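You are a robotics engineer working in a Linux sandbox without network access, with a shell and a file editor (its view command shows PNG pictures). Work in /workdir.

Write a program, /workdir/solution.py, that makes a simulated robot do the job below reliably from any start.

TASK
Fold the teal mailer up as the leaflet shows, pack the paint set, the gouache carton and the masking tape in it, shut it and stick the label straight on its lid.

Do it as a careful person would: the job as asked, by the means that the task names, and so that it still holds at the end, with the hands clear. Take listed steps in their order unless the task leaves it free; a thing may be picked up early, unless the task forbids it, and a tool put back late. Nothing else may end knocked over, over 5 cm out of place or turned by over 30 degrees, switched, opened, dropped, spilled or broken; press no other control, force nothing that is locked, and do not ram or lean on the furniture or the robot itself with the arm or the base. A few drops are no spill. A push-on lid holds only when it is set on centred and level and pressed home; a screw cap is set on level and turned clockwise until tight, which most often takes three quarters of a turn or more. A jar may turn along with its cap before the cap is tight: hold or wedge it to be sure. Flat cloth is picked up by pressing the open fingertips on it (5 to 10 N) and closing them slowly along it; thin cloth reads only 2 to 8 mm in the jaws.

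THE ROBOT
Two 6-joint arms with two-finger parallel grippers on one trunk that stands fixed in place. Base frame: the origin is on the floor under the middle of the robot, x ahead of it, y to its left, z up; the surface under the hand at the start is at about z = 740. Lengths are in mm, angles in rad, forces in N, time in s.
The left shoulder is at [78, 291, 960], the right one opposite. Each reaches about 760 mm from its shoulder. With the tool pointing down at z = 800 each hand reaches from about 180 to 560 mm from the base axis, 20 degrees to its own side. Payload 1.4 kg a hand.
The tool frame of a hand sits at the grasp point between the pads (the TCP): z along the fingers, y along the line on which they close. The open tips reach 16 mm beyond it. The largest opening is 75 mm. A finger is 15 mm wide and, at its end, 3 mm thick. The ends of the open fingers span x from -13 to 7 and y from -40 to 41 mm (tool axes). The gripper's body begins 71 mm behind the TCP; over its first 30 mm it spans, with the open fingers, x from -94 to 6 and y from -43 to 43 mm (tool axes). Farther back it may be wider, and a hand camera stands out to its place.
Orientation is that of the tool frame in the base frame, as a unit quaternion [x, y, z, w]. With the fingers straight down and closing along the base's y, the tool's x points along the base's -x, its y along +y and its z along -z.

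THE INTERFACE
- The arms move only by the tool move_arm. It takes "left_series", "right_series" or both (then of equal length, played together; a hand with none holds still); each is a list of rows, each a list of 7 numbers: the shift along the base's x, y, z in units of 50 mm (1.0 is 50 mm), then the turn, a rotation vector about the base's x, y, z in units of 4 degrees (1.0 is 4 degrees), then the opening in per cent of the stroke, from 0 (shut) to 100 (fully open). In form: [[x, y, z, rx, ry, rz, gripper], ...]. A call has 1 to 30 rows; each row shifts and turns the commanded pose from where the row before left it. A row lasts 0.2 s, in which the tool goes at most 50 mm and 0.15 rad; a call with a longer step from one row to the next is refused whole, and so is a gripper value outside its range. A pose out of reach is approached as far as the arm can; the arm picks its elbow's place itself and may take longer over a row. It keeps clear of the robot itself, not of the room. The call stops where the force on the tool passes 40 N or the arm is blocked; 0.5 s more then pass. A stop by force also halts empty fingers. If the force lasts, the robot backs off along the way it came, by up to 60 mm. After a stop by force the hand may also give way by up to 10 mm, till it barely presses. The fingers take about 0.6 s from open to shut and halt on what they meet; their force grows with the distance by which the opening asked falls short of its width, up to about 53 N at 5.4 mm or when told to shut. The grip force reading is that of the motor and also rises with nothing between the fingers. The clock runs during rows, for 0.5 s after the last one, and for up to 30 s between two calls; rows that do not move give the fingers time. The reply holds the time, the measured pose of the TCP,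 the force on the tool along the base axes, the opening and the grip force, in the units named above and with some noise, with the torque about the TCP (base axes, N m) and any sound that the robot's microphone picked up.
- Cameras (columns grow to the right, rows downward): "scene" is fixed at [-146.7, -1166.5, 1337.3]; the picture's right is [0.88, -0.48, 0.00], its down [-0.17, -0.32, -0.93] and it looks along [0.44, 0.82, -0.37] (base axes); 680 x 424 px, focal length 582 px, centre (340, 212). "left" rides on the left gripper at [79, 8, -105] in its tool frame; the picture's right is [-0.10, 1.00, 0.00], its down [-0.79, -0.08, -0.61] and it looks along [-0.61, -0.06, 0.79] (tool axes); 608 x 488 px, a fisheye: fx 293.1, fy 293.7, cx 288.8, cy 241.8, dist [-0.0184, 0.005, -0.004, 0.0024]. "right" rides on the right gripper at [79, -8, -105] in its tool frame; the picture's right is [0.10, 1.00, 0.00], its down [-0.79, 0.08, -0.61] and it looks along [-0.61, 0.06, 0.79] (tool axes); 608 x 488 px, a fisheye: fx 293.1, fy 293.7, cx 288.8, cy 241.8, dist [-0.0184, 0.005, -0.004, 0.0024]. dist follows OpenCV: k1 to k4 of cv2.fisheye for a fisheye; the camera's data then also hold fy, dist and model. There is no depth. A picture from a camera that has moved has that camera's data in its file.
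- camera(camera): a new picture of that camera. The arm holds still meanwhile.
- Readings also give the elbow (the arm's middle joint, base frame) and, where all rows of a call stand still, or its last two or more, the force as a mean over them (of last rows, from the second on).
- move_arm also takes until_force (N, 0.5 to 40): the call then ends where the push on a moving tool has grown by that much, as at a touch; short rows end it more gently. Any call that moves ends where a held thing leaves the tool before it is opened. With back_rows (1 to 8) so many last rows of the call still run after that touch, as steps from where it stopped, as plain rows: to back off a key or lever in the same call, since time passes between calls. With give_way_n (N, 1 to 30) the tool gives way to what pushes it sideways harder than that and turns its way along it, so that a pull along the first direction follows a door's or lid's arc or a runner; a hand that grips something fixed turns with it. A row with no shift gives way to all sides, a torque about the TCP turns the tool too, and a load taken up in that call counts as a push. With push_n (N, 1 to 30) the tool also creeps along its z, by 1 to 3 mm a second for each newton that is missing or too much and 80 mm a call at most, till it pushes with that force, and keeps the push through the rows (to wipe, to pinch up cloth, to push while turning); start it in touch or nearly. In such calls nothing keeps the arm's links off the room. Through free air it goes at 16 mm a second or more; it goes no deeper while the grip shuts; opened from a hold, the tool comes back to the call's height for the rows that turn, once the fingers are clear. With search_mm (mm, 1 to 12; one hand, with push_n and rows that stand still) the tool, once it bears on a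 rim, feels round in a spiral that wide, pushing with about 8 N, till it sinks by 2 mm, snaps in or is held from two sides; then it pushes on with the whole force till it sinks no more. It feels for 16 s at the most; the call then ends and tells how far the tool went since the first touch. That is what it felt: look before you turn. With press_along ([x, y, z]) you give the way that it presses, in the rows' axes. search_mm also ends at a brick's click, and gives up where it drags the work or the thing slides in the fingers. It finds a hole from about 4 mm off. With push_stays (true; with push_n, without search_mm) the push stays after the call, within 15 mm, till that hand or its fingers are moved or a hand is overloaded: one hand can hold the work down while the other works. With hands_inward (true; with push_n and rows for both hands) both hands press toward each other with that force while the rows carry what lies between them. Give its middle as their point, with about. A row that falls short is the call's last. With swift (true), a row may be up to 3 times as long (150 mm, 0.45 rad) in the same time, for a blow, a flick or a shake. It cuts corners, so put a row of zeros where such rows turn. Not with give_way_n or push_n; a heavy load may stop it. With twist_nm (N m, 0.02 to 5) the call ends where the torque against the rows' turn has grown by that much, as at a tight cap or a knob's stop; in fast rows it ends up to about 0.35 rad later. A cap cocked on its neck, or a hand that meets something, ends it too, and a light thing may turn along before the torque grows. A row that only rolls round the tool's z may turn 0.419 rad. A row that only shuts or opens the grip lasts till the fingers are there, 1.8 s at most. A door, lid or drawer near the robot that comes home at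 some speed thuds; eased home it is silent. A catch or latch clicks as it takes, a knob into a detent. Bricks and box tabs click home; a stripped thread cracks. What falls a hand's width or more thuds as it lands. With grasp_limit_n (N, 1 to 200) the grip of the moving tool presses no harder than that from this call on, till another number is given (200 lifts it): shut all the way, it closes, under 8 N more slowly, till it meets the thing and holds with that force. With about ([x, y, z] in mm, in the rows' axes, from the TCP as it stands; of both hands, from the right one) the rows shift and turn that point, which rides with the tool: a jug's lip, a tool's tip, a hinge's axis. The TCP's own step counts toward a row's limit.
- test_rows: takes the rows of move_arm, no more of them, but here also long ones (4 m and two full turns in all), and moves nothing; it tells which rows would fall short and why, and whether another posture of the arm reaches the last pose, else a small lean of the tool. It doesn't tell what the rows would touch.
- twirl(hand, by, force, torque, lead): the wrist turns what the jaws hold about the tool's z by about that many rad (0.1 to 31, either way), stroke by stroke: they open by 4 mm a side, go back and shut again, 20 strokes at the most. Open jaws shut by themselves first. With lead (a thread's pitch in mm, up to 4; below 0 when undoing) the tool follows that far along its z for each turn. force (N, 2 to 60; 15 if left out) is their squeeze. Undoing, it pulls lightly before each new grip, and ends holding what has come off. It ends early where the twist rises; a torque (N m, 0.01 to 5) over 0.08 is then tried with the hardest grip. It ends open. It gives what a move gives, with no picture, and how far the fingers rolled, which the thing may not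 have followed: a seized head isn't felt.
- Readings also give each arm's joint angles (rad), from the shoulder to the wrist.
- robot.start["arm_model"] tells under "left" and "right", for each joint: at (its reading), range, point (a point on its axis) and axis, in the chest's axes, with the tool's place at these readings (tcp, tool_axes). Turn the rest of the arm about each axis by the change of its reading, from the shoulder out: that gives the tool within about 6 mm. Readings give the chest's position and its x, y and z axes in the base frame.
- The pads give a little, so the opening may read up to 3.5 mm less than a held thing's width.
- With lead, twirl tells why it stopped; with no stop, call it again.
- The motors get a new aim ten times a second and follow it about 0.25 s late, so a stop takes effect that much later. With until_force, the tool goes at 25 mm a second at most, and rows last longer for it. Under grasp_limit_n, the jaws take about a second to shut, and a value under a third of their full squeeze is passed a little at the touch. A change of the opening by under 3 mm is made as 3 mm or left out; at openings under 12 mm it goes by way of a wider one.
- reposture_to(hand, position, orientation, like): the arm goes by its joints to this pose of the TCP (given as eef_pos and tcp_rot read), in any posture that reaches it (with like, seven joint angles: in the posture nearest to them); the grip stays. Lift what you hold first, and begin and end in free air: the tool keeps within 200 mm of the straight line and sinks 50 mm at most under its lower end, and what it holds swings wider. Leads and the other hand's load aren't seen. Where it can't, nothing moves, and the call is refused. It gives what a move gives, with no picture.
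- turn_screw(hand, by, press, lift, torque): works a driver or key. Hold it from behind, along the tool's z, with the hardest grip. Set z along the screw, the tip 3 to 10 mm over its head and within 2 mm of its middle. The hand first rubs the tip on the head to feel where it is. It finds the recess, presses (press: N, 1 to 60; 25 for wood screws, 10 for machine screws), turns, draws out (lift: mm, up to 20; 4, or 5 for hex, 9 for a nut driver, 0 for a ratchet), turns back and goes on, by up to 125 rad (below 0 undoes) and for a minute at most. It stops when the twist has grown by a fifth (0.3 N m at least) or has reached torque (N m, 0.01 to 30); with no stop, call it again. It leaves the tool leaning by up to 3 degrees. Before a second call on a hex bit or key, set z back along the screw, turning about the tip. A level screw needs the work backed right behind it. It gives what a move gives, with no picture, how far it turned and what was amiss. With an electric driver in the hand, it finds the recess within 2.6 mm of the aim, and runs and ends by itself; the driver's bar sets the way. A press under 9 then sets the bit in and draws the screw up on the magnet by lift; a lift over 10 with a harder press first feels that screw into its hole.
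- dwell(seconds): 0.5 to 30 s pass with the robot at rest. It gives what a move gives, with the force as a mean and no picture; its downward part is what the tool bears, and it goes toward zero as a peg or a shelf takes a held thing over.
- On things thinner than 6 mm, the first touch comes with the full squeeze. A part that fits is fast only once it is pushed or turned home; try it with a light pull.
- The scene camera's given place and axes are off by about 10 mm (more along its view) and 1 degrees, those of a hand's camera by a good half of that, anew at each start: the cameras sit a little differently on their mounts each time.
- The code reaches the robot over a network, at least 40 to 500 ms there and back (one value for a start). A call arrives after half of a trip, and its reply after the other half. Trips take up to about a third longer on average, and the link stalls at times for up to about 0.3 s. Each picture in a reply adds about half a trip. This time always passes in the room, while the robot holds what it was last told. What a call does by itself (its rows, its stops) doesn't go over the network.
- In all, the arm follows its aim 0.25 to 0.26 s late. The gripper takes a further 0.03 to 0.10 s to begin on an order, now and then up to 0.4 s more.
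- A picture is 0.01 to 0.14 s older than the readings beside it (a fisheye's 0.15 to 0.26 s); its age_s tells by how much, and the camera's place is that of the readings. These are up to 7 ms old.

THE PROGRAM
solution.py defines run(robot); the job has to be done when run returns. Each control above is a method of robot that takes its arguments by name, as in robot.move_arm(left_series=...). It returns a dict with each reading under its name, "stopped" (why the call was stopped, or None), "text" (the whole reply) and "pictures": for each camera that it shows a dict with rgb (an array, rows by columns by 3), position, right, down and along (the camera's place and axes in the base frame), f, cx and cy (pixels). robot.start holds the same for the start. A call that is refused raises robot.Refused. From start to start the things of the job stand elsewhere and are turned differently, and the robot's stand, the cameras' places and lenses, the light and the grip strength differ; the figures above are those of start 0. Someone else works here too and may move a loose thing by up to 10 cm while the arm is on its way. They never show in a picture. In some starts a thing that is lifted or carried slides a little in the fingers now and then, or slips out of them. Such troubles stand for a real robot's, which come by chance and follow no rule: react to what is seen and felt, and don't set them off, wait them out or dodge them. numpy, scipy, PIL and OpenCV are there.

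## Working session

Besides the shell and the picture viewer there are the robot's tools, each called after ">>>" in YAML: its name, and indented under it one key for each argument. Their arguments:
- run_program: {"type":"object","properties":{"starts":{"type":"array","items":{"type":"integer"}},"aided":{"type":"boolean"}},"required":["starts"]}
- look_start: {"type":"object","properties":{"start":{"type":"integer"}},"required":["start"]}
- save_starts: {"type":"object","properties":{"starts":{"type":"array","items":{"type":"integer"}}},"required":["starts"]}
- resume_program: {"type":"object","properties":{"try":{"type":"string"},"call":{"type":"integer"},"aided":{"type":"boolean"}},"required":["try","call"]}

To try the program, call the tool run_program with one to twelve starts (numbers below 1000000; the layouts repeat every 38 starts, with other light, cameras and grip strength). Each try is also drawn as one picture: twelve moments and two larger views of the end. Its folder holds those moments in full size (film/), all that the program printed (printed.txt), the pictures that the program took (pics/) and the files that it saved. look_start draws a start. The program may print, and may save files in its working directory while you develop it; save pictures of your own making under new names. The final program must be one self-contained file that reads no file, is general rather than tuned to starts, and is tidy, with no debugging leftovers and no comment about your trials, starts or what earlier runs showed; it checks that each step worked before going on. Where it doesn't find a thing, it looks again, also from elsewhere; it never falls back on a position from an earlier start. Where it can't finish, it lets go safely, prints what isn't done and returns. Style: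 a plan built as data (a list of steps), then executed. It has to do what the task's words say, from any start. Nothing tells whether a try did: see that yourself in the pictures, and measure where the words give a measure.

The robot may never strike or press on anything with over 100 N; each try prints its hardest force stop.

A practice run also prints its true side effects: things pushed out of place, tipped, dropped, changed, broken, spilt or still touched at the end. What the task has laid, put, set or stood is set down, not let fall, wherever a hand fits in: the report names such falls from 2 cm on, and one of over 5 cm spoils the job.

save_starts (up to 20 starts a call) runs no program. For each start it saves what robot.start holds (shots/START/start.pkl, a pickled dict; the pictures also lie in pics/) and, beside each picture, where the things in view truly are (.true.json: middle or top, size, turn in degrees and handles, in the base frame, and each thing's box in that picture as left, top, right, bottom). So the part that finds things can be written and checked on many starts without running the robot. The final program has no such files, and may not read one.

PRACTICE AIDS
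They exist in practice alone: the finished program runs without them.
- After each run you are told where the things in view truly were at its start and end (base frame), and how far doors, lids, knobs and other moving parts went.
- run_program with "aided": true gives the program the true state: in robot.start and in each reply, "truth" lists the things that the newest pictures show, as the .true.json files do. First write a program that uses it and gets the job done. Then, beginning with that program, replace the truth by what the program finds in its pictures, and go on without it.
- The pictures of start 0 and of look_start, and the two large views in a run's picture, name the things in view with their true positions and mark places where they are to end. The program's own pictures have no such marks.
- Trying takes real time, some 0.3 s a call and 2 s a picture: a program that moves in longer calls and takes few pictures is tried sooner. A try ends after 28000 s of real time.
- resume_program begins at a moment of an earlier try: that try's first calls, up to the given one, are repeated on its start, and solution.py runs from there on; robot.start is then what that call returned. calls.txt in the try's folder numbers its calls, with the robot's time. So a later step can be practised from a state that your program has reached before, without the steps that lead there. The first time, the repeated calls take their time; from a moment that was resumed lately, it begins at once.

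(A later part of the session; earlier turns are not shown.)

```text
truly, at the end (base frame, mm): label middle [388.0, -5.0, 796.0], turned -85.0 degrees; teal mailer right wall top middle [400.0, -94.0, 797.0], turned to 80.6 degrees (shut 90.0, open 0.0); teal mailer left wall top middle [384.0, 85.0, 797.0], turned to 83.0 degrees (shut 90.0, open 0.0); teal mailer right outer wall middle [400.0, -98.0, 769.0], turned to 89.6 degrees (shut 90.0, open 0.0); teal mailer right inner wall middle [399.0, -90.0, 771.0], turned to 98.6 degrees (shut 90.0, open 0.0); teal mailer left outer wall middle [383.0, 89.0, 769.0], turned to 89.5 degrees (shut 90.0, open 0.0); label feeder middle [477.0, -507.0, 777.0], turned -120.0 degrees; teal mailer left inner wall middle [384.0, 82.0, 770.0], turned to 96.2 degrees (shut 90.0, open 0.0); teal mailer left lid wing middle [385.0, 78.0, 774.0], turned to 88.9 degrees (shut 90.0, open 0.0); teal mailer front wall middle [335.0, -9.0, 769.0], turned to 89.3 degrees (shut 90.0, open 0.0); teal mailer tuck flap middle [338.0, -9.0, 768.0], turned to 88.7 degrees (shut 90.0, open 0.0); teal mailer lid middle [392.0, -4.0, 794.0], turned to 91.1 degrees (shut 90.0, open 0.0); teal mailer back wall middle [447.0, 1.0, 769.0], turned to 91.2 degrees (shut 90.0, open 0.0)
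truly, parts that move: teal mailer left back ear turns from 90 (shut) to 0 (open) degrees: 0 at the start, -10.1 to 166.1 on the way, 89.5 at the end; teal mailer left outer wall turns from 90 (shut) to 0 (open) degrees: -0 at the start, -1.3 to 90.5 on the way, 89.5 at the end; teal mailer left wall top turns from 90 (shut) to 0 (open) degrees: 0 at the start, -0.4 to 99.3 on the way, 83 at the end; teal mailer left inner wall turns from 90 (shut) to 0 (open) degrees: 0 at the start, -0.2 to 106.3 on the way, 96.2 at the end; teal mailer left lid wing turns from 90 (shut) to 0 (open) degrees: 0 at the start, 0 to 158.9 on the way, 88.9 at the end; teal mailer left front ear turns from 90 (shut) to 0 (open) degrees: -0 at the start, -78.1 to 172 on the way, 89.5 at the end; teal mailer back wall turns from 90 (shut) to 0 (open) degrees: -0 at the start, -0 to 139.6 on the way, 91.2 at the end; teal mailer lid turns from 90 (shut) to 0 (open) degrees: -0 at the start, -64.3 to 91.3 on the way, 91.1 at the end
0@0 1@41 2@54x3 3@90x2 4@119 5@153 6@191 7@204 8@223 9@242 11@294 13@336 14@348 15@371 16@394 17@422 19@440 21@455 23@470 24@510 END 554 t1177 BEl=90 Ol=90 Tl=83 Il=96 Wl=89 FEl=90 ba=91 li=91 fr=89 fl=89 Wr=89 BEr=90 Or=90 Tr=81 FEr=90 Ir=99 @=(392,-4,741,-85,0) paint=-33,-12,0,z13,t0 gouac=-5,40,0,z14,t0 maski=38,-10,-86,z12,t0 label=1,-4,0,z56,t2

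start 18: the program ran to its end; ended at 1150 s after 538 calls; force stops 0; side effects: none; picture: runs/151_start18/film.png
truly, at the start (base frame, mm): teal mailer middle [337.0, -25.0, 741.0], turned -112.0 degrees; paint set middle [279.0, 407.0, 750.0], turned -6.0 degrees; teal mailer inside top [341.0, -26.0, 743.0], turned -112.0 degrees; gouache carton middle [434.0, 414.0, 751.0], turned 39.0 degrees; masking tape middle [245.0, 200.0, 749.0], turned 40.0 degrees; label middle [382.0, -344.0, 815.0], turned -63.0 degrees; label feeder middle [427.0, -321.0, 777.0], turned -63.0 degrees; sienna watercolour pan middle [293.0, -608.0, 752.0], turned -91.0 degrees; lime watercolour pan middle [357.0, -607.0, 752.0], turned -84.0 degrees; teal mailer right inner wall middle [269.0, -194.0, 741.0], turned to 0.0 degrees (shut 90.0, open 0.0); rose watercolour pan middle [293.0, -654.0, 752.0], turned -90.0 degrees; teal mailer right wall top middle [281.0, -166.0, 741.0], turned to 0.0 degrees (shut 90.0, open 0.0); teal mailer left front ear middle [303.0, 113.0, 741.0], turned to -0.0 degrees (shut 90.0, open 0.0); grey watercolour pan middle [357.0, -655.0, 752.0], turned -93.0 degrees; teal mailer left inner wall middle [405.0, 144.0, 741.0], turned to 0.0 degrees (shut 90.0, open 0.0); teal mailer right back ear middle [371.0, -162.0, 741.0], turned to 0.0 degrees (shut 90.0, open 0.0)
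truly, at the end (base frame, mm): label middle [394.0, -11.0, 796.0], turned -88.0 degrees; label feeder middle [427.0, -321.0, 777.0], turned -63.0 degrees; teal mailer right wall top middle [401.0, -98.0, 797.0], turned to 80.8 degrees (shut 90.0, open 0.0); teal mailer left wall top middle [387.0, 82.0, 797.0], turned to 82.7 degrees (shut 90.0, open 0.0); teal mailer right outer wall middle [401.0, -101.0, 769.0], turned to 89.6 degrees (shut 90.0, open 0.0); teal mailer right inner wall middle [401.0, -94.0, 771.0], turned to 98.3 degrees (shut 90.0, open 0.0); teal mailer left outer wall middle [387.0, 85.0, 769.0], turned to 89.5 degrees (shut 90.0, open 0.0); teal mailer left inner wall middle [388.0, 78.0, 770.0], turned to 96.5 degrees (shut 90.0, open 0.0); teal mailer left lid wing middle [388.0, 74.0, 774.0], turned to 88.9 degrees (shut 90.0, open 0.0); sienna watercolour pan middle [293.0, -608.0, 752.0], turned -91.0 degrees; lime watercolour pan middle [357.0, -607.0, 752.0], turned -84.0 degrees; teal mailer front wall middle [337.0, -12.0, 769.0], turned to 89.3 degrees (shut 90.0, open 0.0); teal mailer tuck flap middle [341.0, -12.0, 768.0], turned to 88.6 degrees (shut 90.0, open 0.0); teal mailer lid middle [395.0, -8.0, 794.0], turned to 91.2 degrees (shut 90.0, open 0.0); rose watercolour pan middle [293.0, -654.0, 752.0], turned -90.0 degrees; grey watercolour pan middle [357.0, -655.0, 752.0], turned -93.0 degrees
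truly, parts that move: teal mailer right inner wall turns from 90 (shut) to 0 (open) degrees: 0 at the start, 0 to 109.9 on the way, 98.3 at the end; teal mailer right wall top turns from 90 (shut) to 0 (open) degrees: 0 at the start, -0.1 to 98.7 on the way, 80.8 at the end; teal mailer left front ear turns from 90 (shut) to 0 (open) degrees: -0 at the start, -76.8 to 172 on the way, 89.5 at the end; teal mailer left inner wall turns from 90 (shut) to 0 (open) degrees: 0 at the start, -0.1 to 106.6 on the way, 96.5 at the end; teal mailer right back ear turns from 90 (shut) to 0 (open) degrees: 0 at the start, -2.8 to 161.6 on the way, 89.5 at the end; teal mailer right outer wall turns from 90 (shut) to 0 (open) degrees: -0 at the start, -1.1 to 90.5 on the way, 89.6 at the end; teal mailer right lid wing turns from 90 (shut) to 0 (open) degrees: 0 at the start, 0 to 160 on the way, 88.9 at the end; teal mailer right front ear turns from 90 (shut) to 0 (open) degrees: -0 at the start, -76.8 to 172 on the way, 89.5 at the end
0@0 1@41 2@54x2 3@78x2 4@107 5@141 6@176 7@189 8@208 9@227 11@284 13@316 14@328 15@351 16@374 17@402 19@420 21@435 23@450 24@494 END 538 t1150 Ir=98 Tr=81 FEl=90 Il=96 BEr=90 Or=90 Wr=89 FEr=90 Tl=83 Ol=90 fr=89 ba=91 BEl=90 li=91 Wl=89 fl=89 @=(394,-8,741,-86,0) paint=-33,-12,-1,z13,t0 gouac=-2,40,1,z14,t0 maski=40,-10,1,z12,t0 label=3,-0,-2,z56,t2

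start 19: the program ran to its end; ended at 1326 s after 556 calls; force stops 0; side effects: none; picture: runs/151_start19/film.png
truly, at the start (base frame, mm): teal mailer middle [342.0, -107.0, 741.0], turned -74.0 degrees; paint set middle [468.0, 123.0, 750.0], turned 131.0 degrees; teal mailer inside top [346.0, -106.0, 743.0], turned -74.0 degrees; gouache carton middle [407.0, 221.0, 751.0], turned 149.0 degrees; masking tape middle [563.0, 129.0, 749.0], turned 131.0 degrees; label middle [376.0, -400.0, 815.0], turned -100.0 degrees; teal mailer front wall middle [262.0, -129.0, 741.0], turned to 0.0 degrees (shut 90.0, open 0.0); teal mailer right front ear middle [294.0, -239.0, 741.0], turned to -0.0 degrees (shut 90.0, open 0.0); teal mailer right outer wall middle [375.0, -223.0, 741.0], turned to -0.0 degrees (shut 90.0, open 0.0); teal mailer right wall top middle [383.0, -253.0, 741.0], turned to 0.0 degrees (shut 90.0, open 0.0); teal mailer right inner wall middle [391.0, -282.0, 741.0], turned to 0.0 degrees (shut 90.0, open 0.0); teal mailer left front ear middle [232.0, -19.0, 741.0], turned to -0.0 degrees (shut 90.0, open 0.0); teal mailer back wall middle [423.0, -84.0, 741.0], turned to -0.0 degrees (shut 90.0, open 0.0); teal mailer right back ear middle [453.0, -195.0, 741.0], turned to 0.0 degrees (shut 90.0, open 0.0); teal mailer left outer wall middle [310.0, 10.0, 741.0], turned to -0.0 degrees (shut 90.0, open 0.0); teal mailer left wall top middle [301.0, 40.0, 741.0], turned to 0.0 degrees (shut 90.0, open 0.0)
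truly, at the end (base frame, mm): label middle [393.0, -5.0, 796.0], turned -83.0 degrees; label feeder middle [425.0, -409.0, 777.0], turned -100.0 degrees; teal mailer right wall top middle [402.0, -95.0, 797.0], turned to 82.3 degrees (shut 90.0, open 0.0); teal mailer left wall top middle [380.0, 84.0, 797.0], turned to 82.0 degrees (shut 90.0, open 0.0); teal mailer left outer wall middle [379.0, 88.0, 769.0], turned to 89.5 degrees (shut 90.0, open 0.0); teal mailer right outer wall middle [403.0, -98.0, 769.0], turned to 89.5 degrees (shut 90.0, open 0.0); teal mailer right inner wall middle [402.0, -91.0, 770.0], turned to 96.8 degrees (shut 90.0, open 0.0); teal mailer right lid wing middle [401.0, -87.0, 774.0], turned to 88.9 degrees (shut 90.0, open 0.0); teal mailer left inner wall middle [380.0, 81.0, 770.0], turned to 97.2 degrees (shut 90.0, open 0.0); teal mailer left lid wing middle [381.0, 77.0, 774.0], turned to 88.9 degrees (shut 90.0, open 0.0); teal mailer front wall middle [335.0, -12.0, 769.0], turned to 89.3 degrees (shut 90.0, open 0.0); teal mailer tuck flap middle [338.0, -12.0, 768.0], turned to 88.3 degrees (shut 90.0, open 0.0); teal mailer lid middle [391.0, -5.0, 794.0], turned to 91.2 degrees (shut 90.0, open 0.0); sienna watercolour pan middle [343.0, -708.0, 752.0], turned -91.0 degrees
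truly, parts that move: teal mailer front wall turns from 90 (shut) to 0 (open) degrees: 0 at the start, 0 to 160.8 on the way, 89.3 at the end; teal mailer right front ear turns from 90 (shut) to 0 (open) degrees: -0 at the start, -77.6 to 172 on the way, 89.5 at the end; teal mailer right outer wall turns from 90 (shut) to 0 (open) degrees: -0 at the start, -0.7 to 90.5 on the way, 89.5 at the end; teal mailer right wall top turns from 90 (shut) to 0 (open) degrees: 0 at the start, 0 to 98.8 on the way, 82.3 at the end; teal mailer right inner wall turns from 90 (shut) to 0 (open) degrees: 0 at the start, 0 to 99.1 on the way, 96.8 at the end; teal mailer left front ear turns from 90 (shut) to 0 (open) degrees: -0 at the start, -77.6 to 172 on the way, 89.5 at the end; teal mailer back wall turns from 90 (shut) to 0 (open) degrees: -0 at the start, -0 to 140.5 on the way, 91.1 at the end; teal mailer right back ear turns from 90 (shut) to 0 (open) degrees: 0 at the start, -12.1 to 159.9 on the way, 89.5 at the end
0@0 1@41 2@54x3 3@90 raise the front wall: the pad slid off the edge
4@108x2 5@162 6@199 7@212 8@231 9@250 11@296 13@333 14@345 15@368 16@391 17@419 19@437 21@452 23@467 24@508 END 556 t1326 fr=89 FEr=90 Or=90 Tr=82 Ir=97 FEl=90 ba=91 BEr=90 Ol=90 Tl=82 Wr=89 Il=97 BEl=90 Wl=89 li=91 fl=88 @=(391,-5,741,-83,0) paint=-30,-9,0,z13,t0 gouac=5,41,0,z14,t0 maski=43,-7,-16,z12,t0 label=0,2,0,z56,t2

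start 20: the program ran to its end; ended at 886 s after 393 calls; force stops 0; side effects: none; picture: runs/151_start20/film.png
truly, at the start (base frame, mm): teal mailer middle [388.0, -121.0, 741.0], turned -125.0 degrees; paint set middle [265.0, 227.0, 750.0], turned -32.0 degrees; teal mailer inside top [391.0, -124.0, 743.0], turned -125.0 degrees; gouache carton middle [463.0, 162.0, 751.0], turned 30.0 degrees; masking tape middle [258.0, 104.0, 749.0], turned 178.0 degrees; label middle [342.0, -421.0, 815.0], turned -70.0 degrees; teal mailer right front ear middle [255.0, -169.0, 741.0], turned to -0.0 degrees (shut 90.0, open 0.0); teal mailer right outer wall middle [319.0, -221.0, 741.0], turned to -0.0 degrees (shut 90.0, open 0.0); teal mailer right wall top middle [302.0, -246.0, 741.0], turned to 0.0 degrees (shut 90.0, open 0.0); teal mailer right inner wall middle [284.0, -271.0, 741.0], turned to 0.0 degrees (shut 90.0, open 0.0); teal mailer front wall middle [319.0, -74.0, 741.0], turned to 0.0 degrees (shut 90.0, open 0.0); teal mailer left front ear middle [385.0, 20.0, 741.0], turned to -0.0 degrees (shut 90.0, open 0.0); teal mailer right back ear middle [391.0, -263.0, 741.0], turned to 0.0 degrees (shut 90.0, open 0.0); teal mailer back wall middle [457.0, -169.0, 741.0], turned to -0.0 degrees (shut 90.0, open 0.0); teal mailer left wall top middle [474.0, 4.0, 741.0], turned to 0.0 degrees (shut 90.0, open 0.0); teal mailer left inner wall middle [492.0, 29.0, 741.0], turned to 0.0 degrees (shut 90.0, open 0.0)
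truly, at the end (base frame, mm): teal mailer middle [387.0, 34.0, 741.0], turned -79.0 degrees; paint set middle [437.0, 379.0, 750.0], turned -18.0 degrees; teal mailer inside top [391.0, 35.0, 743.0], turned -79.0 degrees; gouache carton middle [258.0, 396.0, 751.0], turned 58.0 degrees; masking tape middle [346.0, 378.0, 749.0], turned -87.0 degrees; label middle [342.0, -421.0, 815.0], turned -70.0 degrees; teal mailer right inner wall middle [413.0, -105.0, 784.0], turned to 62.1 degrees (shut 90.0, open 0.0); teal mailer left lid wing middle [469.0, 154.0, 840.0], turned to -1.4 degrees (shut 90.0, open 0.0); teal mailer right front ear middle [368.0, -61.0, 771.0], turned to 88.1 degrees (shut 90.0, open 0.0); teal mailer left front ear middle [335.0, 116.0, 771.0], turned to 89.6 degrees (shut 90.0, open 0.0); teal mailer right wall top middle [414.0, -112.0, 756.0], turned to 36.2 degrees (shut 90.0, open 0.0); teal mailer left inner wall middle [353.0, 213.0, 742.0], turned to 0.0 degrees (shut 90.0, open 0.0); teal mailer left wall top middle [359.0, 184.0, 742.0], turned to 0.1 degrees (shut 90.0, open 0.0); teal mailer right lid wing middle [506.0, -47.0, 841.0], turned to 0.0 degrees (shut 90.0, open 0.0); teal mailer left back ear middle [408.0, 130.0, 773.0], turned to 89.7 degrees (shut 90.0, open 0.0); teal mailer left outer wall middle [365.0, 153.0, 742.0], turned to 0.2 degrees (shut 90.0, open 0.0)
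truly, parts that move: teal mailer right front ear turns from 90 (shut) to 0 (open) degrees: -0 at the start, -25.5 to 172 on the way, 88.1 at the end; teal mailer right outer wall turns from 90 (shut) to 0 (open) degrees: -0 at the start, -1.1 to 90.5 on the way, 12.6 at the end; teal mailer right wall top turns from 90 (shut) to 0 (open) degrees: 0 at the start, -0.4 to 76.2 on the way, 36.2 at the end; teal mailer right inner wall turns from 90 (shut) to 0 (open) degrees: 0 at the start, -0.3 to 115 on the way, 62.1 at the end; teal mailer front wall turns from 90 (shut) to 0 (open) degrees: 0 at the start, 0 to 146 on the way, 81.5 at the end; teal mailer left front ear turns from 90 (shut) to 0 (open) degrees: -0 at the start, -25.5 to 172 on the way, 89.6 at the end; teal mailer right back ear turns from 90 (shut) to 0 (open) degrees: 0 at the start, -3.5 to 157.8 on the way, 71.6 at the end; teal mailer back wall turns from 90 (shut) to 0 (open) degrees: -0 at the start, -0 to 136.3 on the way, 76 at the end
0@0 1@41 2@54x3 3@90x2 4@123 5@155 6@190 7@203 8@222 raise and roll the right wall: the inner wall does not roll over
9@241x3 FAILED raise and roll the right wall
END 393 t886 FEr=88 Or=13 Tr=36 Ir=62 fr=82 FEl=90 BEr=72 ba=76 BEl=90 li=-22 Wl=-1 fl=-2 @=(387,34,741,-79,0) paint=-329,115,61,z10,t0 gouac=-380,-58,-43,z11,t0 maski=-346,25,-8,z9,t0 label=438,-131,9,z75,t0

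start 23: the program ran to its end; ended at 1188 s after 534 calls; force stops 0; side effects: none; picture: runs/151_start23/film.png
truly, at the start (base frame, mm): teal mailer middle [432.0, 58.0, 741.0], turned -115.0 degrees; paint set middle [267.0, 387.0, 750.0], turned -119.0 degrees; teal mailer inside top [436.0, 56.0, 743.0], turned -115.0 degrees; gouache carton middle [494.0, 457.0, 751.0], turned -95.0 degrees; masking tape middle [313.0, 245.0, 749.0], turned 104.0 degrees; label middle [358.0, -337.0, 815.0], turned -67.0 degrees; teal mailer left front ear middle [406.0, 197.0, 741.0], turned to -0.0 degrees (shut 90.0, open 0.0); teal mailer right front ear middle [309.0, -11.0, 741.0], turned to -0.0 degrees (shut 90.0, open 0.0); teal mailer front wall middle [356.0, 93.0, 741.0], turned to 0.0 degrees (shut 90.0, open 0.0); teal mailer right wall top middle [368.0, -80.0, 741.0], turned to 0.0 degrees (shut 90.0, open 0.0); teal mailer right inner wall middle [355.0, -107.0, 741.0], turned to 0.0 degrees (shut 90.0, open 0.0); teal mailer right outer wall middle [381.0, -52.0, 741.0], turned to -0.0 degrees (shut 90.0, open 0.0); teal mailer left outer wall middle [484.0, 168.0, 741.0], turned to -0.0 degrees (shut 90.0, open 0.0); teal mailer left wall top middle [497.0, 195.0, 741.0], turned to 0.0 degrees (shut 90.0, open 0.0); teal mailer left inner wall middle [509.0, 223.0, 741.0], turned to 0.0 degrees (shut 90.0, open 0.0); teal mailer right back ear middle [459.0, -81.0, 741.0], turned to 0.0 degrees (shut 90.0, open 0.0)
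truly, at the end (base frame, mm): label middle [397.0, -12.0, 796.0], turned -88.0 degrees; label feeder middle [404.0, -317.0, 777.0], turned -67.0 degrees; teal mailer right wall top middle [400.0, -103.0, 797.0], turned to 81.3 degrees (shut 90.0, open 0.0); teal mailer left wall top middle [391.0, 77.0, 797.0], turned to 84.0 degrees (shut 90.0, open 0.0); teal mailer right outer wall middle [400.0, -106.0, 769.0], turned to 89.6 degrees (shut 90.0, open 0.0); teal mailer right inner wall middle [399.0, -99.0, 771.0], turned to 97.8 degrees (shut 90.0, open 0.0); teal mailer right lid wing middle [399.0, -95.0, 774.0], turned to 88.9 degrees (shut 90.0, open 0.0); teal mailer left outer wall middle [391.0, 81.0, 769.0], turned to 89.5 degrees (shut 90.0, open 0.0); teal mailer left inner wall middle [391.0, 74.0, 770.0], turned to 95.2 degrees (shut 90.0, open 0.0); teal mailer left lid wing middle [391.0, 70.0, 774.0], turned to 88.9 degrees (shut 90.0, open 0.0); sienna watercolour pan middle [343.0, -608.0, 752.0], turned -91.0 degrees; lime watercolour pan middle [407.0, -607.0, 752.0], turned -84.0 degrees; teal mailer front wall middle [338.0, -16.0, 769.0], turned to 89.3 degrees (shut 90.0, open 0.0); teal mailer tuck flap middle [341.0, -15.0, 768.0], turned to 88.4 degrees (shut 90.0, open 0.0); teal mailer lid middle [396.0, -13.0, 794.0], turned to 91.1 degrees (shut 90.0, open 0.0); rose watercolour pan middle [343.0, -654.0, 752.0], turned -90.0 degrees
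truly, parts that move: teal mailer left front ear turns from 90 (shut) to 0 (open) degrees: -0 at the start, -33.3 to 172 on the way, 89.5 at the end; teal mailer right front ear turns from 90 (shut) to 0 (open) degrees: -0 at the start, -33.3 to 172 on the way, 89.5 at the end; teal mailer front wall turns from 90 (shut) to 0 (open) degrees: 0 at the start, 0 to 148.6 on the way, 89.3 at the end; teal mailer right wall top turns from 90 (shut) to 0 (open) degrees: 0 at the start, -0.6 to 98.8 on the way, 81.3 at the end; teal mailer right inner wall turns from 90 (shut) to 0 (open) degrees: 0 at the start, -0.5 to 99.9 on the way, 97.8 at the end; teal mailer right outer wall turns from 90 (shut) to 0 (open) degrees: -0 at the start, -1.8 to 90.5 on the way, 89.6 at the end; teal mailer left outer wall turns from 90 (shut) to 0 (open) degrees: -0 at the start, -1.3 to 90.5 on the way, 89.5 at the end; teal mailer left wall top turns from 90 (shut) to 0 (open) degrees: 0 at the start, -0.1 to 99.2 on the way, 84 at the end
0@0 1@41 2@54 3@66x2 4@100 5@132 6@169 7@182 8@201 9@220 11@269 13@301 14@313 15@336 16@359 17@387 19@405 21@420 23@435x2 24@488 END 534 t1187 FEl=90 FEr=90 fr=89 Tr=81 Ir=98 Or=90 Ol=90 Tl=84 Il=95 BEr=90 BEl=90 ba=91 li=91 Wr=89 Wl=89 fl=88 @=(395,-13,741,-87,0) paint=-34,-11,0,z13,t0 gouac=-1,39,0,z14,t0 maski=38,-11,84,z12,t0 label=-1,2,-1,z56,t2

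start 24: the program ran to its end; ended at 1202 s after 563 calls; force stops 0; side effects: none; picture: runs/151_start24/film.png
truly, at the start (base frame, mm): teal mailer middle [461.0, 18.0, 741.0], turned 97.0 degrees; paint set middle [315.0, 156.0, 750.0], turned 77.0 degrees; teal mailer inside top [457.0, 17.0, 743.0], turned 97.0 degrees; gouache carton middle [438.0, 312.0, 751.0], turned 157.0 degrees; masking tape middle [278.0, 317.0, 749.0], turned -117.0 degrees; label middle [439.0, -332.0, 815.0], turned -77.0 degrees; teal mailer right inner wall middle [437.0, 198.0, 741.0], turned to 0.0 degrees (shut 90.0, open 0.0); teal mailer right wall top middle [441.0, 168.0, 741.0], turned to 0.0 degrees (shut 90.0, open 0.0); teal mailer right back ear middle [364.0, 121.0, 741.0], turned to 0.0 degrees (shut 90.0, open 0.0); teal mailer right outer wall middle [445.0, 138.0, 741.0], turned to -0.0 degrees (shut 90.0, open 0.0); teal mailer lid middle [296.0, -4.0, 741.0], turned to -0.0 degrees (shut 90.0, open 0.0); teal mailer left lid wing middle [308.0, -105.0, 741.0], turned to 0.0 degrees (shut 90.0, open 0.0); teal mailer tuck flap middle [218.0, -14.0, 741.0], turned to -0.0 degrees (shut 90.0, open 0.0); teal mailer right lid wing middle [281.0, 97.0, 741.0], turned to 0.0 degrees (shut 90.0, open 0.0); teal mailer back wall middle [377.0, 7.0, 741.0], turned to -0.0 degrees (shut 90.0, open 0.0); teal mailer left back ear middle [394.0, -107.0, 741.0], turned to 0.0 degrees (shut 90.0, open 0.0)
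truly, at the end (base frame, mm): label middle [398.0, -15.0, 796.0], turned -82.0 degrees; label feeder middle [487.0, -321.0, 777.0], turned -77.0 degrees; teal mailer left wall top middle [384.0, 78.0, 797.0], turned to 81.2 degrees (shut 90.0, open 0.0); teal mailer right wall top middle [410.0, -100.0, 797.0], turned to 81.9 degrees (shut 90.0, open 0.0); teal mailer left outer wall middle [384.0, 82.0, 769.0], turned to 89.6 degrees (shut 90.0, open 0.0); teal mailer right outer wall middle [410.0, -103.0, 769.0], turned to 89.5 degrees (shut 90.0, open 0.0); teal mailer left inner wall middle [385.0, 75.0, 771.0], turned to 97.9 degrees (shut 90.0, open 0.0); teal mailer right inner wall middle [409.0, -96.0, 770.0], turned to 97.2 degrees (shut 90.0, open 0.0); teal mailer left lid wing middle [385.0, 71.0, 774.0], turned to 88.9 degrees (shut 90.0, open 0.0); teal mailer right lid wing middle [409.0, -92.0, 774.0], turned to 88.9 degrees (shut 90.0, open 0.0); sienna watercolour pan middle [343.0, -608.0, 752.0], turned -91.0 degrees; lime watercolour pan middle [407.0, -607.0, 752.0], turned -84.0 degrees; teal mailer front wall middle [341.0, -19.0, 769.0], turned to 89.3 degrees (shut 90.0, open 0.0); rose watercolour pan middle [343.0, -653.0, 752.0], turned -90.0 degrees; teal mailer lid middle [397.0, -11.0, 794.0], turned to 91.2 degrees (shut 90.0, open 0.0); grey watercolour pan middle [407.0, -655.0, 752.0], turned -93.0 degrees
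truly, parts that move: teal mailer right inner wall turns from 90 (shut) to 0 (open) degrees: 0 at the start, 0 to 106.9 on the way, 97.2 at the end; teal mailer right wall top turns from 90 (shut) to 0 (open) degrees: 0 at the start, -0.1 to 99.1 on the way, 81.9 at the end; teal mailer right back ear turns from 90 (shut) to 0 (open) degrees: 0 at the start, -6.6 to 155.6 on the way, 89.5 at the end; teal mailer right outer wall turns from 90 (shut) to 0 (open) degrees: -0 at the start, -1.2 to 90.5 on the way, 89.5 at the end; teal mailer lid turns from 90 (shut) to 0 (open) degrees: -0 at the start, -61.1 to 91.3 on the way, 91.2 at the end; teal mailer left lid wing turns from 90 (shut) to 0 (open) degrees: 0 at the start, 0 to 153.6 on the way, 88.9 at the end; teal mailer tuck flap turns from 90 (shut) to 0 (open) degrees: -0 at the start, -1.5 to 146.3 on the way, 88.3 at the end; teal mailer right lid wing turns from 90 (shut) to 0 (open) degrees: 0 at the start, 0 to 151.8 on the way, 88.9 at the end
0@0 1@41 set the goods out of the way: the jaws shut to 0 mm on the gouache carton
2@54x3 3@92x2 4@121 5@154 6@190 7@203 8@222 9@241 10@294 11@304 13@345 14@357 15@380 16@403 17@431 19@449 21@464 23@479 24@519 END 563 t1202 Ir=97 Tr=82 BEr=90 Or=90 li=91 Wl=89 fl=88 Wr=89 ba=91 BEl=90 FEr=90 fr=89 Ol=90 Tl=81 FEl=90 Il=98 @=(397,-11,741,-82,0) paint=-28,-10,-1,z13,t0 gouac=2,40,0,z14,t0 maski=39,-11,12,z12,t0 label=4,0,0,z56,t2

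start 28: the program ran to its end; ended at 1144 s after 545 calls; force stops 0; side effects: none; picture: runs/151_start28/film.png
truly, at the start (base frame, mm): teal mailer middle [382.0, -119.0, 741.0], turned -98.0 degrees; paint set middle [492.0, 108.0, 750.0], turned -87.0 degrees; teal mailer inside top [386.0, -119.0, 743.0], turned -98.0 degrees; gouache carton middle [328.0, 305.0, 751.0], turned -5.0 degrees; masking tape middle [371.0, 217.0, 749.0], turned -6.0 degrees; label middle [403.0, -427.0, 815.0], turned -127.0 degrees; teal mailer right outer wall middle [364.0, -239.0, 741.0], turned to -0.0 degrees (shut 90.0, open 0.0); teal mailer right front ear middle [283.0, -220.0, 741.0], turned to -0.0 degrees (shut 90.0, open 0.0); teal mailer front wall middle [299.0, -107.0, 741.0], turned to 0.0 degrees (shut 90.0, open 0.0); teal mailer right wall top middle [360.0, -269.0, 741.0], turned to 0.0 degrees (shut 90.0, open 0.0); teal mailer right back ear middle [447.0, -244.0, 741.0], turned to 0.0 degrees (shut 90.0, open 0.0); teal mailer right inner wall middle [355.0, -299.0, 741.0], turned to 0.0 degrees (shut 90.0, open 0.0); teal mailer back wall middle [465.0, -131.0, 741.0], turned to -0.0 degrees (shut 90.0, open 0.0); teal mailer left front ear middle [317.0, 7.0, 741.0], turned to -0.0 degrees (shut 90.0, open 0.0); teal mailer left wall top middle [404.0, 31.0, 741.0], turned to 0.0 degrees (shut 90.0, open 0.0); teal mailer left inner wall middle [409.0, 61.0, 741.0], turned to 0.0 degrees (shut 90.0, open 0.0)
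truly, at the end (base frame, mm): label middle [400.0, -4.0, 796.0], turned -83.0 degrees; label feeder middle [443.0, -457.0, 777.0], turned -127.0 degrees; teal mailer left wall top middle [388.0, 83.0, 797.0], turned to 84.8 degrees (shut 90.0, open 0.0); teal mailer right wall top middle [408.0, -96.0, 797.0], turned to 81.9 degrees (shut 90.0, open 0.0); teal mailer left outer wall middle [388.0, 86.0, 769.0], turned to 89.5 degrees (shut 90.0, open 0.0); teal mailer right outer wall middle [408.0, -99.0, 769.0], turned to 89.5 degrees (shut 90.0, open 0.0); teal mailer left inner wall middle [389.0, 79.0, 770.0], turned to 94.5 degrees (shut 90.0, open 0.0); teal mailer right inner wall middle [408.0, -92.0, 770.0], turned to 97.2 degrees (shut 90.0, open 0.0); teal mailer left lid wing middle [389.0, 75.0, 774.0], turned to 88.9 degrees (shut 90.0, open 0.0); teal mailer right lid wing middle [407.0, -88.0, 774.0], turned to 88.9 degrees (shut 90.0, open 0.0); teal mailer front wall middle [342.0, -13.0, 769.0], turned to 89.3 degrees (shut 90.0, open 0.0); teal mailer tuck flap middle [345.0, -12.0, 768.0], turned to 88.4 degrees (shut 90.0, open 0.0); teal mailer lid middle [399.0, -6.0, 794.0], turned to 91.2 degrees (shut 90.0, open 0.0); teal mailer back wall middle [454.0, 0.0, 769.0], turned to 91.1 degrees (shut 90.0, open 0.0); mailer leaflet middle [689.0, 275.0, 873.0], turned -93.0 degrees; sienna watercolour pan middle [343.0, -708.0, 752.0], turned -91.0 degrees
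truly, parts that move: teal mailer right outer wall turns from 90 (shut) to 0 (open) degrees: -0 at the start, -1.3 to 90.5 on the way, 89.5 at the end; teal mailer right front ear turns from 90 (shut) to 0 (open) degrees: -0 at the start, -77.2 to 172 on the way, 89.5 at the end; teal mailer front wall turns from 90 (shut) to 0 (open) degrees: 0 at the start, 0 to 160.7 on the way, 89.3 at the end; teal mailer right wall top turns from 90 (shut) to 0 (open) degrees: 0 at the start, -0.6 to 99.1 on the way, 81.9 at the end; teal mailer right back ear turns from 90 (shut) to 0 (open) degrees: 0 at the start, -9.7 to 158.3 on the way, 89.5 at the end; teal mailer right inner wall turns from 90 (shut) to 0 (open) degrees: 0 at the start, -0.3 to 103.9 on the way, 97.2 at the end; teal mailer back wall turns from 90 (shut) to 0 (open) degrees: -0 at the start, -0 to 139.4 on the way, 91.1 at the end; teal mailer left front ear turns from 90 (shut) to 0 (open) degrees: -0 at the start, -77.2 to 172 on the way, 89.5 at the end
0@0 1@41 2@54x3 3@90x2 4@123 5@157 6@193 7@206 8@225 9@244 11@291 13@323 14@335 15@359 16@382 17@410 19@428 21@443 23@458 24@497 END 545 t1144 Or=90 FEr=90 fr=89 Tr=82 BEr=90 Ir=97 ba=91 FEl=90 Tl=85 Il=94 Ol=90 BEl=90 Wl=89 li=91 Wr=89 fl=88 @=(398,-6,741,-84,0) paint=-34,-9,-1,z13,t0 gouac=0,40,0,z14,t0 maski=36,-9,-21,z12,t0 label=-2,2,1,z56,t2

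start 29: the program ran to its end; ended at 1245 s after 597 calls; force stops 0; side effects: none; picture: runs/151_start29/film.png
truly, at the start (base frame, mm): teal mailer middle [514.0, -84.0, 741.0], turned 142.0 degrees; paint set middle [402.0, 332.0, 750.0], turned 92.0 degrees; teal mailer inside top [512.0, -87.0, 743.0], turned 142.0 degrees; gouache carton middle [306.0, 240.0, 751.0], turned -165.0 degrees; masking tape middle [415.0, 199.0, 749.0], turned 10.0 degrees; label middle [481.0, -413.0, 815.0], turned -95.0 degrees; teal mailer right lid wing middle [330.0, -153.0, 741.0], turned to 0.0 degrees (shut 90.0, open 0.0); teal mailer lid middle [411.0, -215.0, 741.0], turned to -0.0 degrees (shut 90.0, open 0.0); teal mailer right back ear middle [373.0, -78.0, 741.0], turned to 0.0 degrees (shut 90.0, open 0.0); teal mailer back wall middle [462.0, -150.0, 741.0], turned to -0.0 degrees (shut 90.0, open 0.0); teal mailer tuck flap middle [363.0, -277.0, 741.0], turned to -0.0 degrees (shut 90.0, open 0.0); teal mailer right inner wall middle [371.0, 28.0, 741.0], turned to 0.0 degrees (shut 90.0, open 0.0); teal mailer right wall top middle [395.0, 10.0, 741.0], turned to 0.0 degrees (shut 90.0, open 0.0); teal mailer right outer wall middle [419.0, -9.0, 741.0], turned to -0.0 degrees (shut 90.0, open 0.0); teal mailer right front ear middle [475.0, 52.0, 741.0], turned to -0.0 degrees (shut 90.0, open 0.0); teal mailer left lid wing middle [491.0, -279.0, 741.0], turned to 0.0 degrees (shut 90.0, open 0.0)
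truly, at the end (base frame, mm): label middle [385.0, -7.0, 796.0], turned -86.0 degrees; teal mailer left wall top middle [381.0, 85.0, 797.0], turned to 81.1 degrees (shut 90.0, open 0.0); teal mailer right wall top middle [395.0, -95.0, 797.0], turned to 80.5 degrees (shut 90.0, open 0.0); teal mailer left outer wall middle [381.0, 88.0, 769.0], turned to 89.6 degrees (shut 90.0, open 0.0); teal mailer right outer wall middle [396.0, -98.0, 769.0], turned to 89.6 degrees (shut 90.0, open 0.0); teal mailer left inner wall middle [381.0, 81.0, 771.0], turned to 98.1 degrees (shut 90.0, open 0.0); teal mailer left lid wing middle [382.0, 77.0, 774.0], turned to 88.9 degrees (shut 90.0, open 0.0); teal mailer right inner wall middle [395.0, -91.0, 771.0], turned to 98.7 degrees (shut 90.0, open 0.0); label feeder middle [531.0, -418.0, 777.0], turned -95.0 degrees; teal mailer front wall middle [331.0, -10.0, 769.0], turned to 89.3 degrees (shut 90.0, open 0.0); teal mailer tuck flap middle [334.0, -9.0, 768.0], turned to 88.5 degrees (shut 90.0, open 0.0); teal mailer lid middle [389.0, -5.0, 794.0], turned to 91.1 degrees (shut 90.0, open 0.0); sienna watercolour pan middle [343.0, -658.0, 752.0], turned -91.0 degrees; lime watercolour pan middle [407.0, -657.0, 752.0], turned -84.0 degrees; teal mailer back wall middle [444.0, -1.0, 769.0], turned to 91.1 degrees (shut 90.0, open 0.0); rose watercolour pan middle [343.0, -704.0, 752.0], turned -90.0 degrees
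truly, parts that move: teal mailer right lid wing turns from 90 (shut) to 0 (open) degrees: 0 at the start, 0 to 159.5 on the way, 88.9 at the end; teal mailer lid turns from 90 (shut) to 0 (open) degrees: -0 at the start, -63.7 to 91.3 on the way, 91.1 at the end; teal mailer right back ear turns from 90 (shut) to 0 (open) degrees: 0 at the start, -8.2 to 161.8 on the way, 89.5 at the end; teal mailer back wall turns from 90 (shut) to 0 (open) degrees: -0 at the start, -0 to 138.7 on the way, 91.1 at the end; teal mailer tuck flap turns from 90 (shut) to 0 (open) degrees: -0 at the start, -1.5 to 148.5 on the way, 88.5 at the end; teal mailer right inner wall turns from 90 (shut) to 0 (open) degrees: 0 at the start, 0 to 110.1 on the way, 98.7 at the end; teal mailer right wall top turns from 90 (shut) to 0 (open) degrees: 0 at the start, 0 to 99.1 on the way, 80.5 at the end; teal mailer right outer wall turns from 90 (shut) to 0 (open) degrees: -0 at the start, -1 to 90.5 on the way, 89.6 at the end
0@0 1@41 set the goods out of the way: the jaws shut to 0 mm on the paint set
2@54x4 3@104x2 raise the front wall: the pad slid off the edge
4@136x2 5@191 6@228 7@241 8@260 9@279 11@327 13@359 14@371 15@394 16@417 17@445 19@463 pack the masking tape: stopped in row 9 (left hand): the held thing left the tool; the commanded pose is now the measured one
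21@478x2 23@514 24@553 END 597 t1244 Wr=89 li=91 BEr=90 ba=91 fl=88 Ir=99 Tr=80 Or=90 FEr=90 Wl=89 fr=89 BEl=90 Ol=90 Tl=81 Il=98 FEl=90 @=(388,-5,741,-85,0) paint=-36,-10,-1,z13,t0 gouac=-2,40,0,z14,t0 maski=34,-11,-3,z12,t0 label=2,-3,-1,z56,t2

start 47: the program ran to its end; ended at 1344 s after 521 calls; force stops 0; side effects: none; picture: runs/151_start47/film.png
truly, at the start (base frame, mm): teal mailer middle [319.0, 6.0, 741.0], turned -124.0 degrees; paint set middle [285.0, 323.0, 750.0], turned -120.0 degrees; teal mailer inside top [322.0, 4.0, 743.0], turned -124.0 degrees; gouache carton middle [407.0, 408.0, 751.0], turned -86.0 degrees; masking tape middle [498.0, 363.0, 749.0], turned -79.0 degrees; label middle [312.0, -316.0, 815.0], turned -113.0 degrees; teal mailer front wall middle [250.0, 54.0, 741.0], turned to 0.0 degrees (shut 90.0, open 0.0); teal mailer right outer wall middle [250.0, -94.0, 741.0], turned to -0.0 degrees (shut 90.0, open 0.0); teal mailer right front ear middle [186.0, -42.0, 741.0], turned to -0.0 degrees (shut 90.0, open 0.0); teal mailer right wall top middle [233.0, -119.0, 741.0], turned to 0.0 degrees (shut 90.0, open 0.0); teal mailer back wall middle [388.0, -41.0, 741.0], turned to -0.0 degrees (shut 90.0, open 0.0); teal mailer right inner wall middle [216.0, -144.0, 741.0], turned to 0.0 degrees (shut 90.0, open 0.0); teal mailer right back ear middle [322.0, -135.0, 741.0], turned to 0.0 degrees (shut 90.0, open 0.0); teal mailer left front ear middle [315.0, 148.0, 741.0], turned to -0.0 degrees (shut 90.0, open 0.0); teal mailer left outer wall middle [387.0, 106.0, 741.0], turned to -0.0 degrees (shut 90.0, open 0.0); teal mailer left inner wall middle [422.0, 157.0, 741.0], turned to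 0.0 degrees (shut 90.0, open 0.0)
truly, at the end (base frame, mm): label middle [408.0, 12.0, 796.0], turned -86.0 degrees; label feeder middle [358.0, -336.0, 777.0], turned -113.0 degrees; teal mailer left wall top middle [401.0, 100.0, 797.0], turned to 82.7 degrees (shut 90.0, open 0.0); teal mailer left outer wall middle [401.0, 103.0, 769.0], turned to 89.5 degrees (shut 90.0, open 0.0); teal mailer right wall top middle [419.0, -80.0, 797.0], turned to 82.5 degrees (shut 90.0, open 0.0); teal mailer left inner wall middle [402.0, 96.0, 770.0], turned to 96.5 degrees (shut 90.0, open 0.0); teal mailer left lid wing middle [402.0, 92.0, 774.0], turned to 88.9 degrees (shut 90.0, open 0.0); teal mailer right outer wall middle [419.0, -83.0, 769.0], turned to 89.5 degrees (shut 90.0, open 0.0); teal mailer right inner wall middle [418.0, -76.0, 770.0], turned to 96.7 degrees (shut 90.0, open 0.0); teal mailer front wall middle [353.0, 5.0, 769.0], turned to 89.3 degrees (shut 90.0, open 0.0); teal mailer tuck flap middle [356.0, 5.0, 768.0], turned to 88.5 degrees (shut 90.0, open 0.0); teal mailer lid middle [410.0, 10.0, 794.0], turned to 91.1 degrees (shut 90.0, open 0.0); sienna watercolour pan middle [293.0, -658.0, 752.0], turned -91.0 degrees; lime watercolour pan middle [357.0, -657.0, 752.0], turned -84.0 degrees; mailer leaflet middle [677.0, 310.0, 873.0], turned -90.0 degrees; rose watercolour pan middle [293.0, -703.0, 752.0], turned -90.0 degrees
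truly, parts that move: teal mailer front wall turns from 90 (shut) to 0 (open) degrees: 0 at the start, 0 to 161 on the way, 89.3 at the end; teal mailer right outer wall turns from 90 (shut) to 0 (open) degrees: -0 at the start, -1 to 90.5 on the way, 89.5 at the end; teal mailer right front ear turns from 90 (shut) to 0 (open) degrees: -0 at the start, -78.3 to 172 on the way, 89.5 at the end; teal mailer right wall top turns from 90 (shut) to 0 (open) degrees: 0 at the start, -0.1 to 99 on the way, 82.5 at the end; teal mailer back wall turns from 90 (shut) to 0 (open) degrees: -0 at the start, -0 to 139.6 on the way, 91.2 at the end; teal mailer right inner wall turns from 90 (shut) to 0 (open) degrees: 0 at the start, 0 to 99.4 on the way, 96.7 at the end; teal mailer right back ear turns from 90 (shut) to 0 (open) degrees: 0 at the start, -10.1 to 153.7 on the way, 89.5 at the end; teal mailer left front ear turns from 90 (shut) to 0 (open) degrees: -0 at the start, -78.3 to 172 on the way, 89.5 at the end
0@0 1@41 2@54 3@66x2 4@98 5@132 6@169 7@182 8@201 9@220 11@262 13@299 14@311 15@334 16@357 17@384 19@403 21@418 23@433 24@473 END 521 t1344 fr=89 Or=90 FEr=90 Tr=82 ba=91 Ir=97 BEr=90 FEl=90 Ol=90 Il=96 Tl=83 Wr=89 BEl=90 li=91 Wl=89 fl=88 @=(410,10,741,-84,0) paint=-28,-9,1,z13,t0 gouac=-3,41,0,z14,t0 maski=39,-10,-78,z12,t0 label=-2,-2,-2,z56,t2

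start 86: the program ran to its end; ended at 1465 s after 622 calls; force stops 0; side effects: none; picture: runs/151_start86/film.png
truly, at the start (base frame, mm): teal mailer middle [508.0, 29.0, 741.0], turned 75.0 degrees; paint set middle [276.0, 386.0, 750.0], turned 109.0 degrees; teal mailer inside top [504.0, 30.0, 743.0], turned 75.0 degrees; gouache carton middle [385.0, 503.0, 751.0], turned 176.0 degrees; masking tape middle [407.0, 302.0, 749.0], turned -173.0 degrees; label middle [358.0, -238.0, 815.0], turned -122.0 degrees; teal mailer left lid wing middle [319.0, -25.0, 741.0], turned to 0.0 degrees (shut 90.0, open 0.0); teal mailer tuck flap middle [271.0, 94.0, 741.0], turned to -0.0 degrees (shut 90.0, open 0.0); teal mailer lid middle [347.0, 73.0, 741.0], turned to -0.0 degrees (shut 90.0, open 0.0); teal mailer left back ear middle [398.0, -60.0, 741.0], turned to 0.0 degrees (shut 90.0, open 0.0); teal mailer back wall middle [427.0, 51.0, 741.0], turned to -0.0 degrees (shut 90.0, open 0.0); teal mailer right lid wing middle [373.0, 171.0, 741.0], turned to 0.0 degrees (shut 90.0, open 0.0); teal mailer left outer wall middle [476.0, -88.0, 741.0], turned to -0.0 degrees (shut 90.0, open 0.0); teal mailer left wall top middle [468.0, -118.0, 741.0], turned to 0.0 degrees (shut 90.0, open 0.0); teal mailer left inner wall middle [460.0, -147.0, 741.0], turned to 0.0 degrees (shut 90.0, open 0.0); teal mailer right back ear middle [458.0, 161.0, 741.0], turned to 0.0 degrees (shut 90.0, open 0.0)
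truly, at the end (base frame, mm): label middle [371.0, -5.0, 796.0], turned -93.0 degrees; label feeder middle [400.0, -264.0, 777.0], turned -122.0 degrees; teal mailer right wall top middle [366.0, -94.0, 797.0], turned to 81.1 degrees (shut 90.0, open 0.0); teal mailer left wall top middle [377.0, 86.0, 797.0], turned to 82.3 degrees (shut 90.0, open 0.0); sienna watercolour pan middle [343.0, -558.0, 752.0], turned -91.0 degrees; teal mailer right outer wall middle [366.0, -97.0, 769.0], turned to 89.6 degrees (shut 90.0, open 0.0); teal mailer right inner wall middle [366.0, -90.0, 771.0], turned to 98.1 degrees (shut 90.0, open 0.0); teal mailer left outer wall middle [377.0, 89.0, 769.0], turned to 89.5 degrees (shut 90.0, open 0.0); teal mailer right lid wing middle [367.0, -86.0, 774.0], turned to 88.9 degrees (shut 90.0, open 0.0); teal mailer left inner wall middle [376.0, 82.0, 770.0], turned to 96.9 degrees (shut 90.0, open 0.0); teal mailer left lid wing middle [376.0, 78.0, 774.0], turned to 88.9 degrees (shut 90.0, open 0.0); lime watercolour pan middle [407.0, -557.0, 752.0], turned -84.0 degrees; rose watercolour pan middle [343.0, -603.0, 752.0], turned -90.0 degrees; grey watercolour pan middle [407.0, -605.0, 752.0], turned -93.0 degrees; small pan tray middle [375.0, -627.0, 745.0], turned -90.0 degrees; teal mailer lid middle [372.0, -4.0, 794.0], turned to 91.1 degrees (shut 90.0, open 0.0)
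truly, parts that move: teal mailer left lid wing turns from 90 (shut) to 0 (open) degrees: 0 at the start, 0 to 161.5 on the way, 88.9 at the end; teal mailer tuck flap turns from 90 (shut) to 0 (open) degrees: -0 at the start, -1.5 to 147.7 on the way, 88.5 at the end; teal mailer lid turns from 90 (shut) to 0 (open) degrees: -0 at the start, -62.9 to 91.2 on the way, 91.1 at the end; teal mailer left back ear turns from 90 (shut) to 0 (open) degrees: 0 at the start, -6 to 170.2 on the way, 89.5 at the end; teal mailer back wall turns from 90 (shut) to 0 (open) degrees: -0 at the start, -0 to 137.6 on the way, 91.2 at the end; teal mailer right lid wing turns from 90 (shut) to 0 (open) degrees: 0 at the start, 0 to 154.1 on the way, 88.9 at the end; teal mailer left outer wall turns from 90 (shut) to 0 (open) degrees: -0 at the start, -0.5 to 90.5 on the way, 89.5 at the end; teal mailer left wall top turns from 90 (shut) to 0 (open) degrees: 0 at the start, 0 to 99 on the way, 82.3 at the end
0@0 1@41 2@54x2 3@78 raise the front wall: the pad slid off the edge
4@98x2 5@155 6@192 7@205 8@224 9@243 11@295 13@327 14@339 15@362 16@385 17@413 19@431 21@446 shut the lid: a panel is caught
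shut the lid: a panel is caught
23@461x3 24@575 END 622 t1465 Wl=89 fl=88 li=91 BEl=90 ba=91 Wr=89 Ol=90 Tl=82 Il=97 BEr=90 Or=90 Tr=81 fr=89 FEl=90 FEr=90 Ir=98 @=(371,-4,741,-93,0) paint=-30,-7,0,z13,t0 gouac=-2,40,0,z14,t0 maski=36,-7,46,z12,t0 label=1,0,0,z56,t2
```

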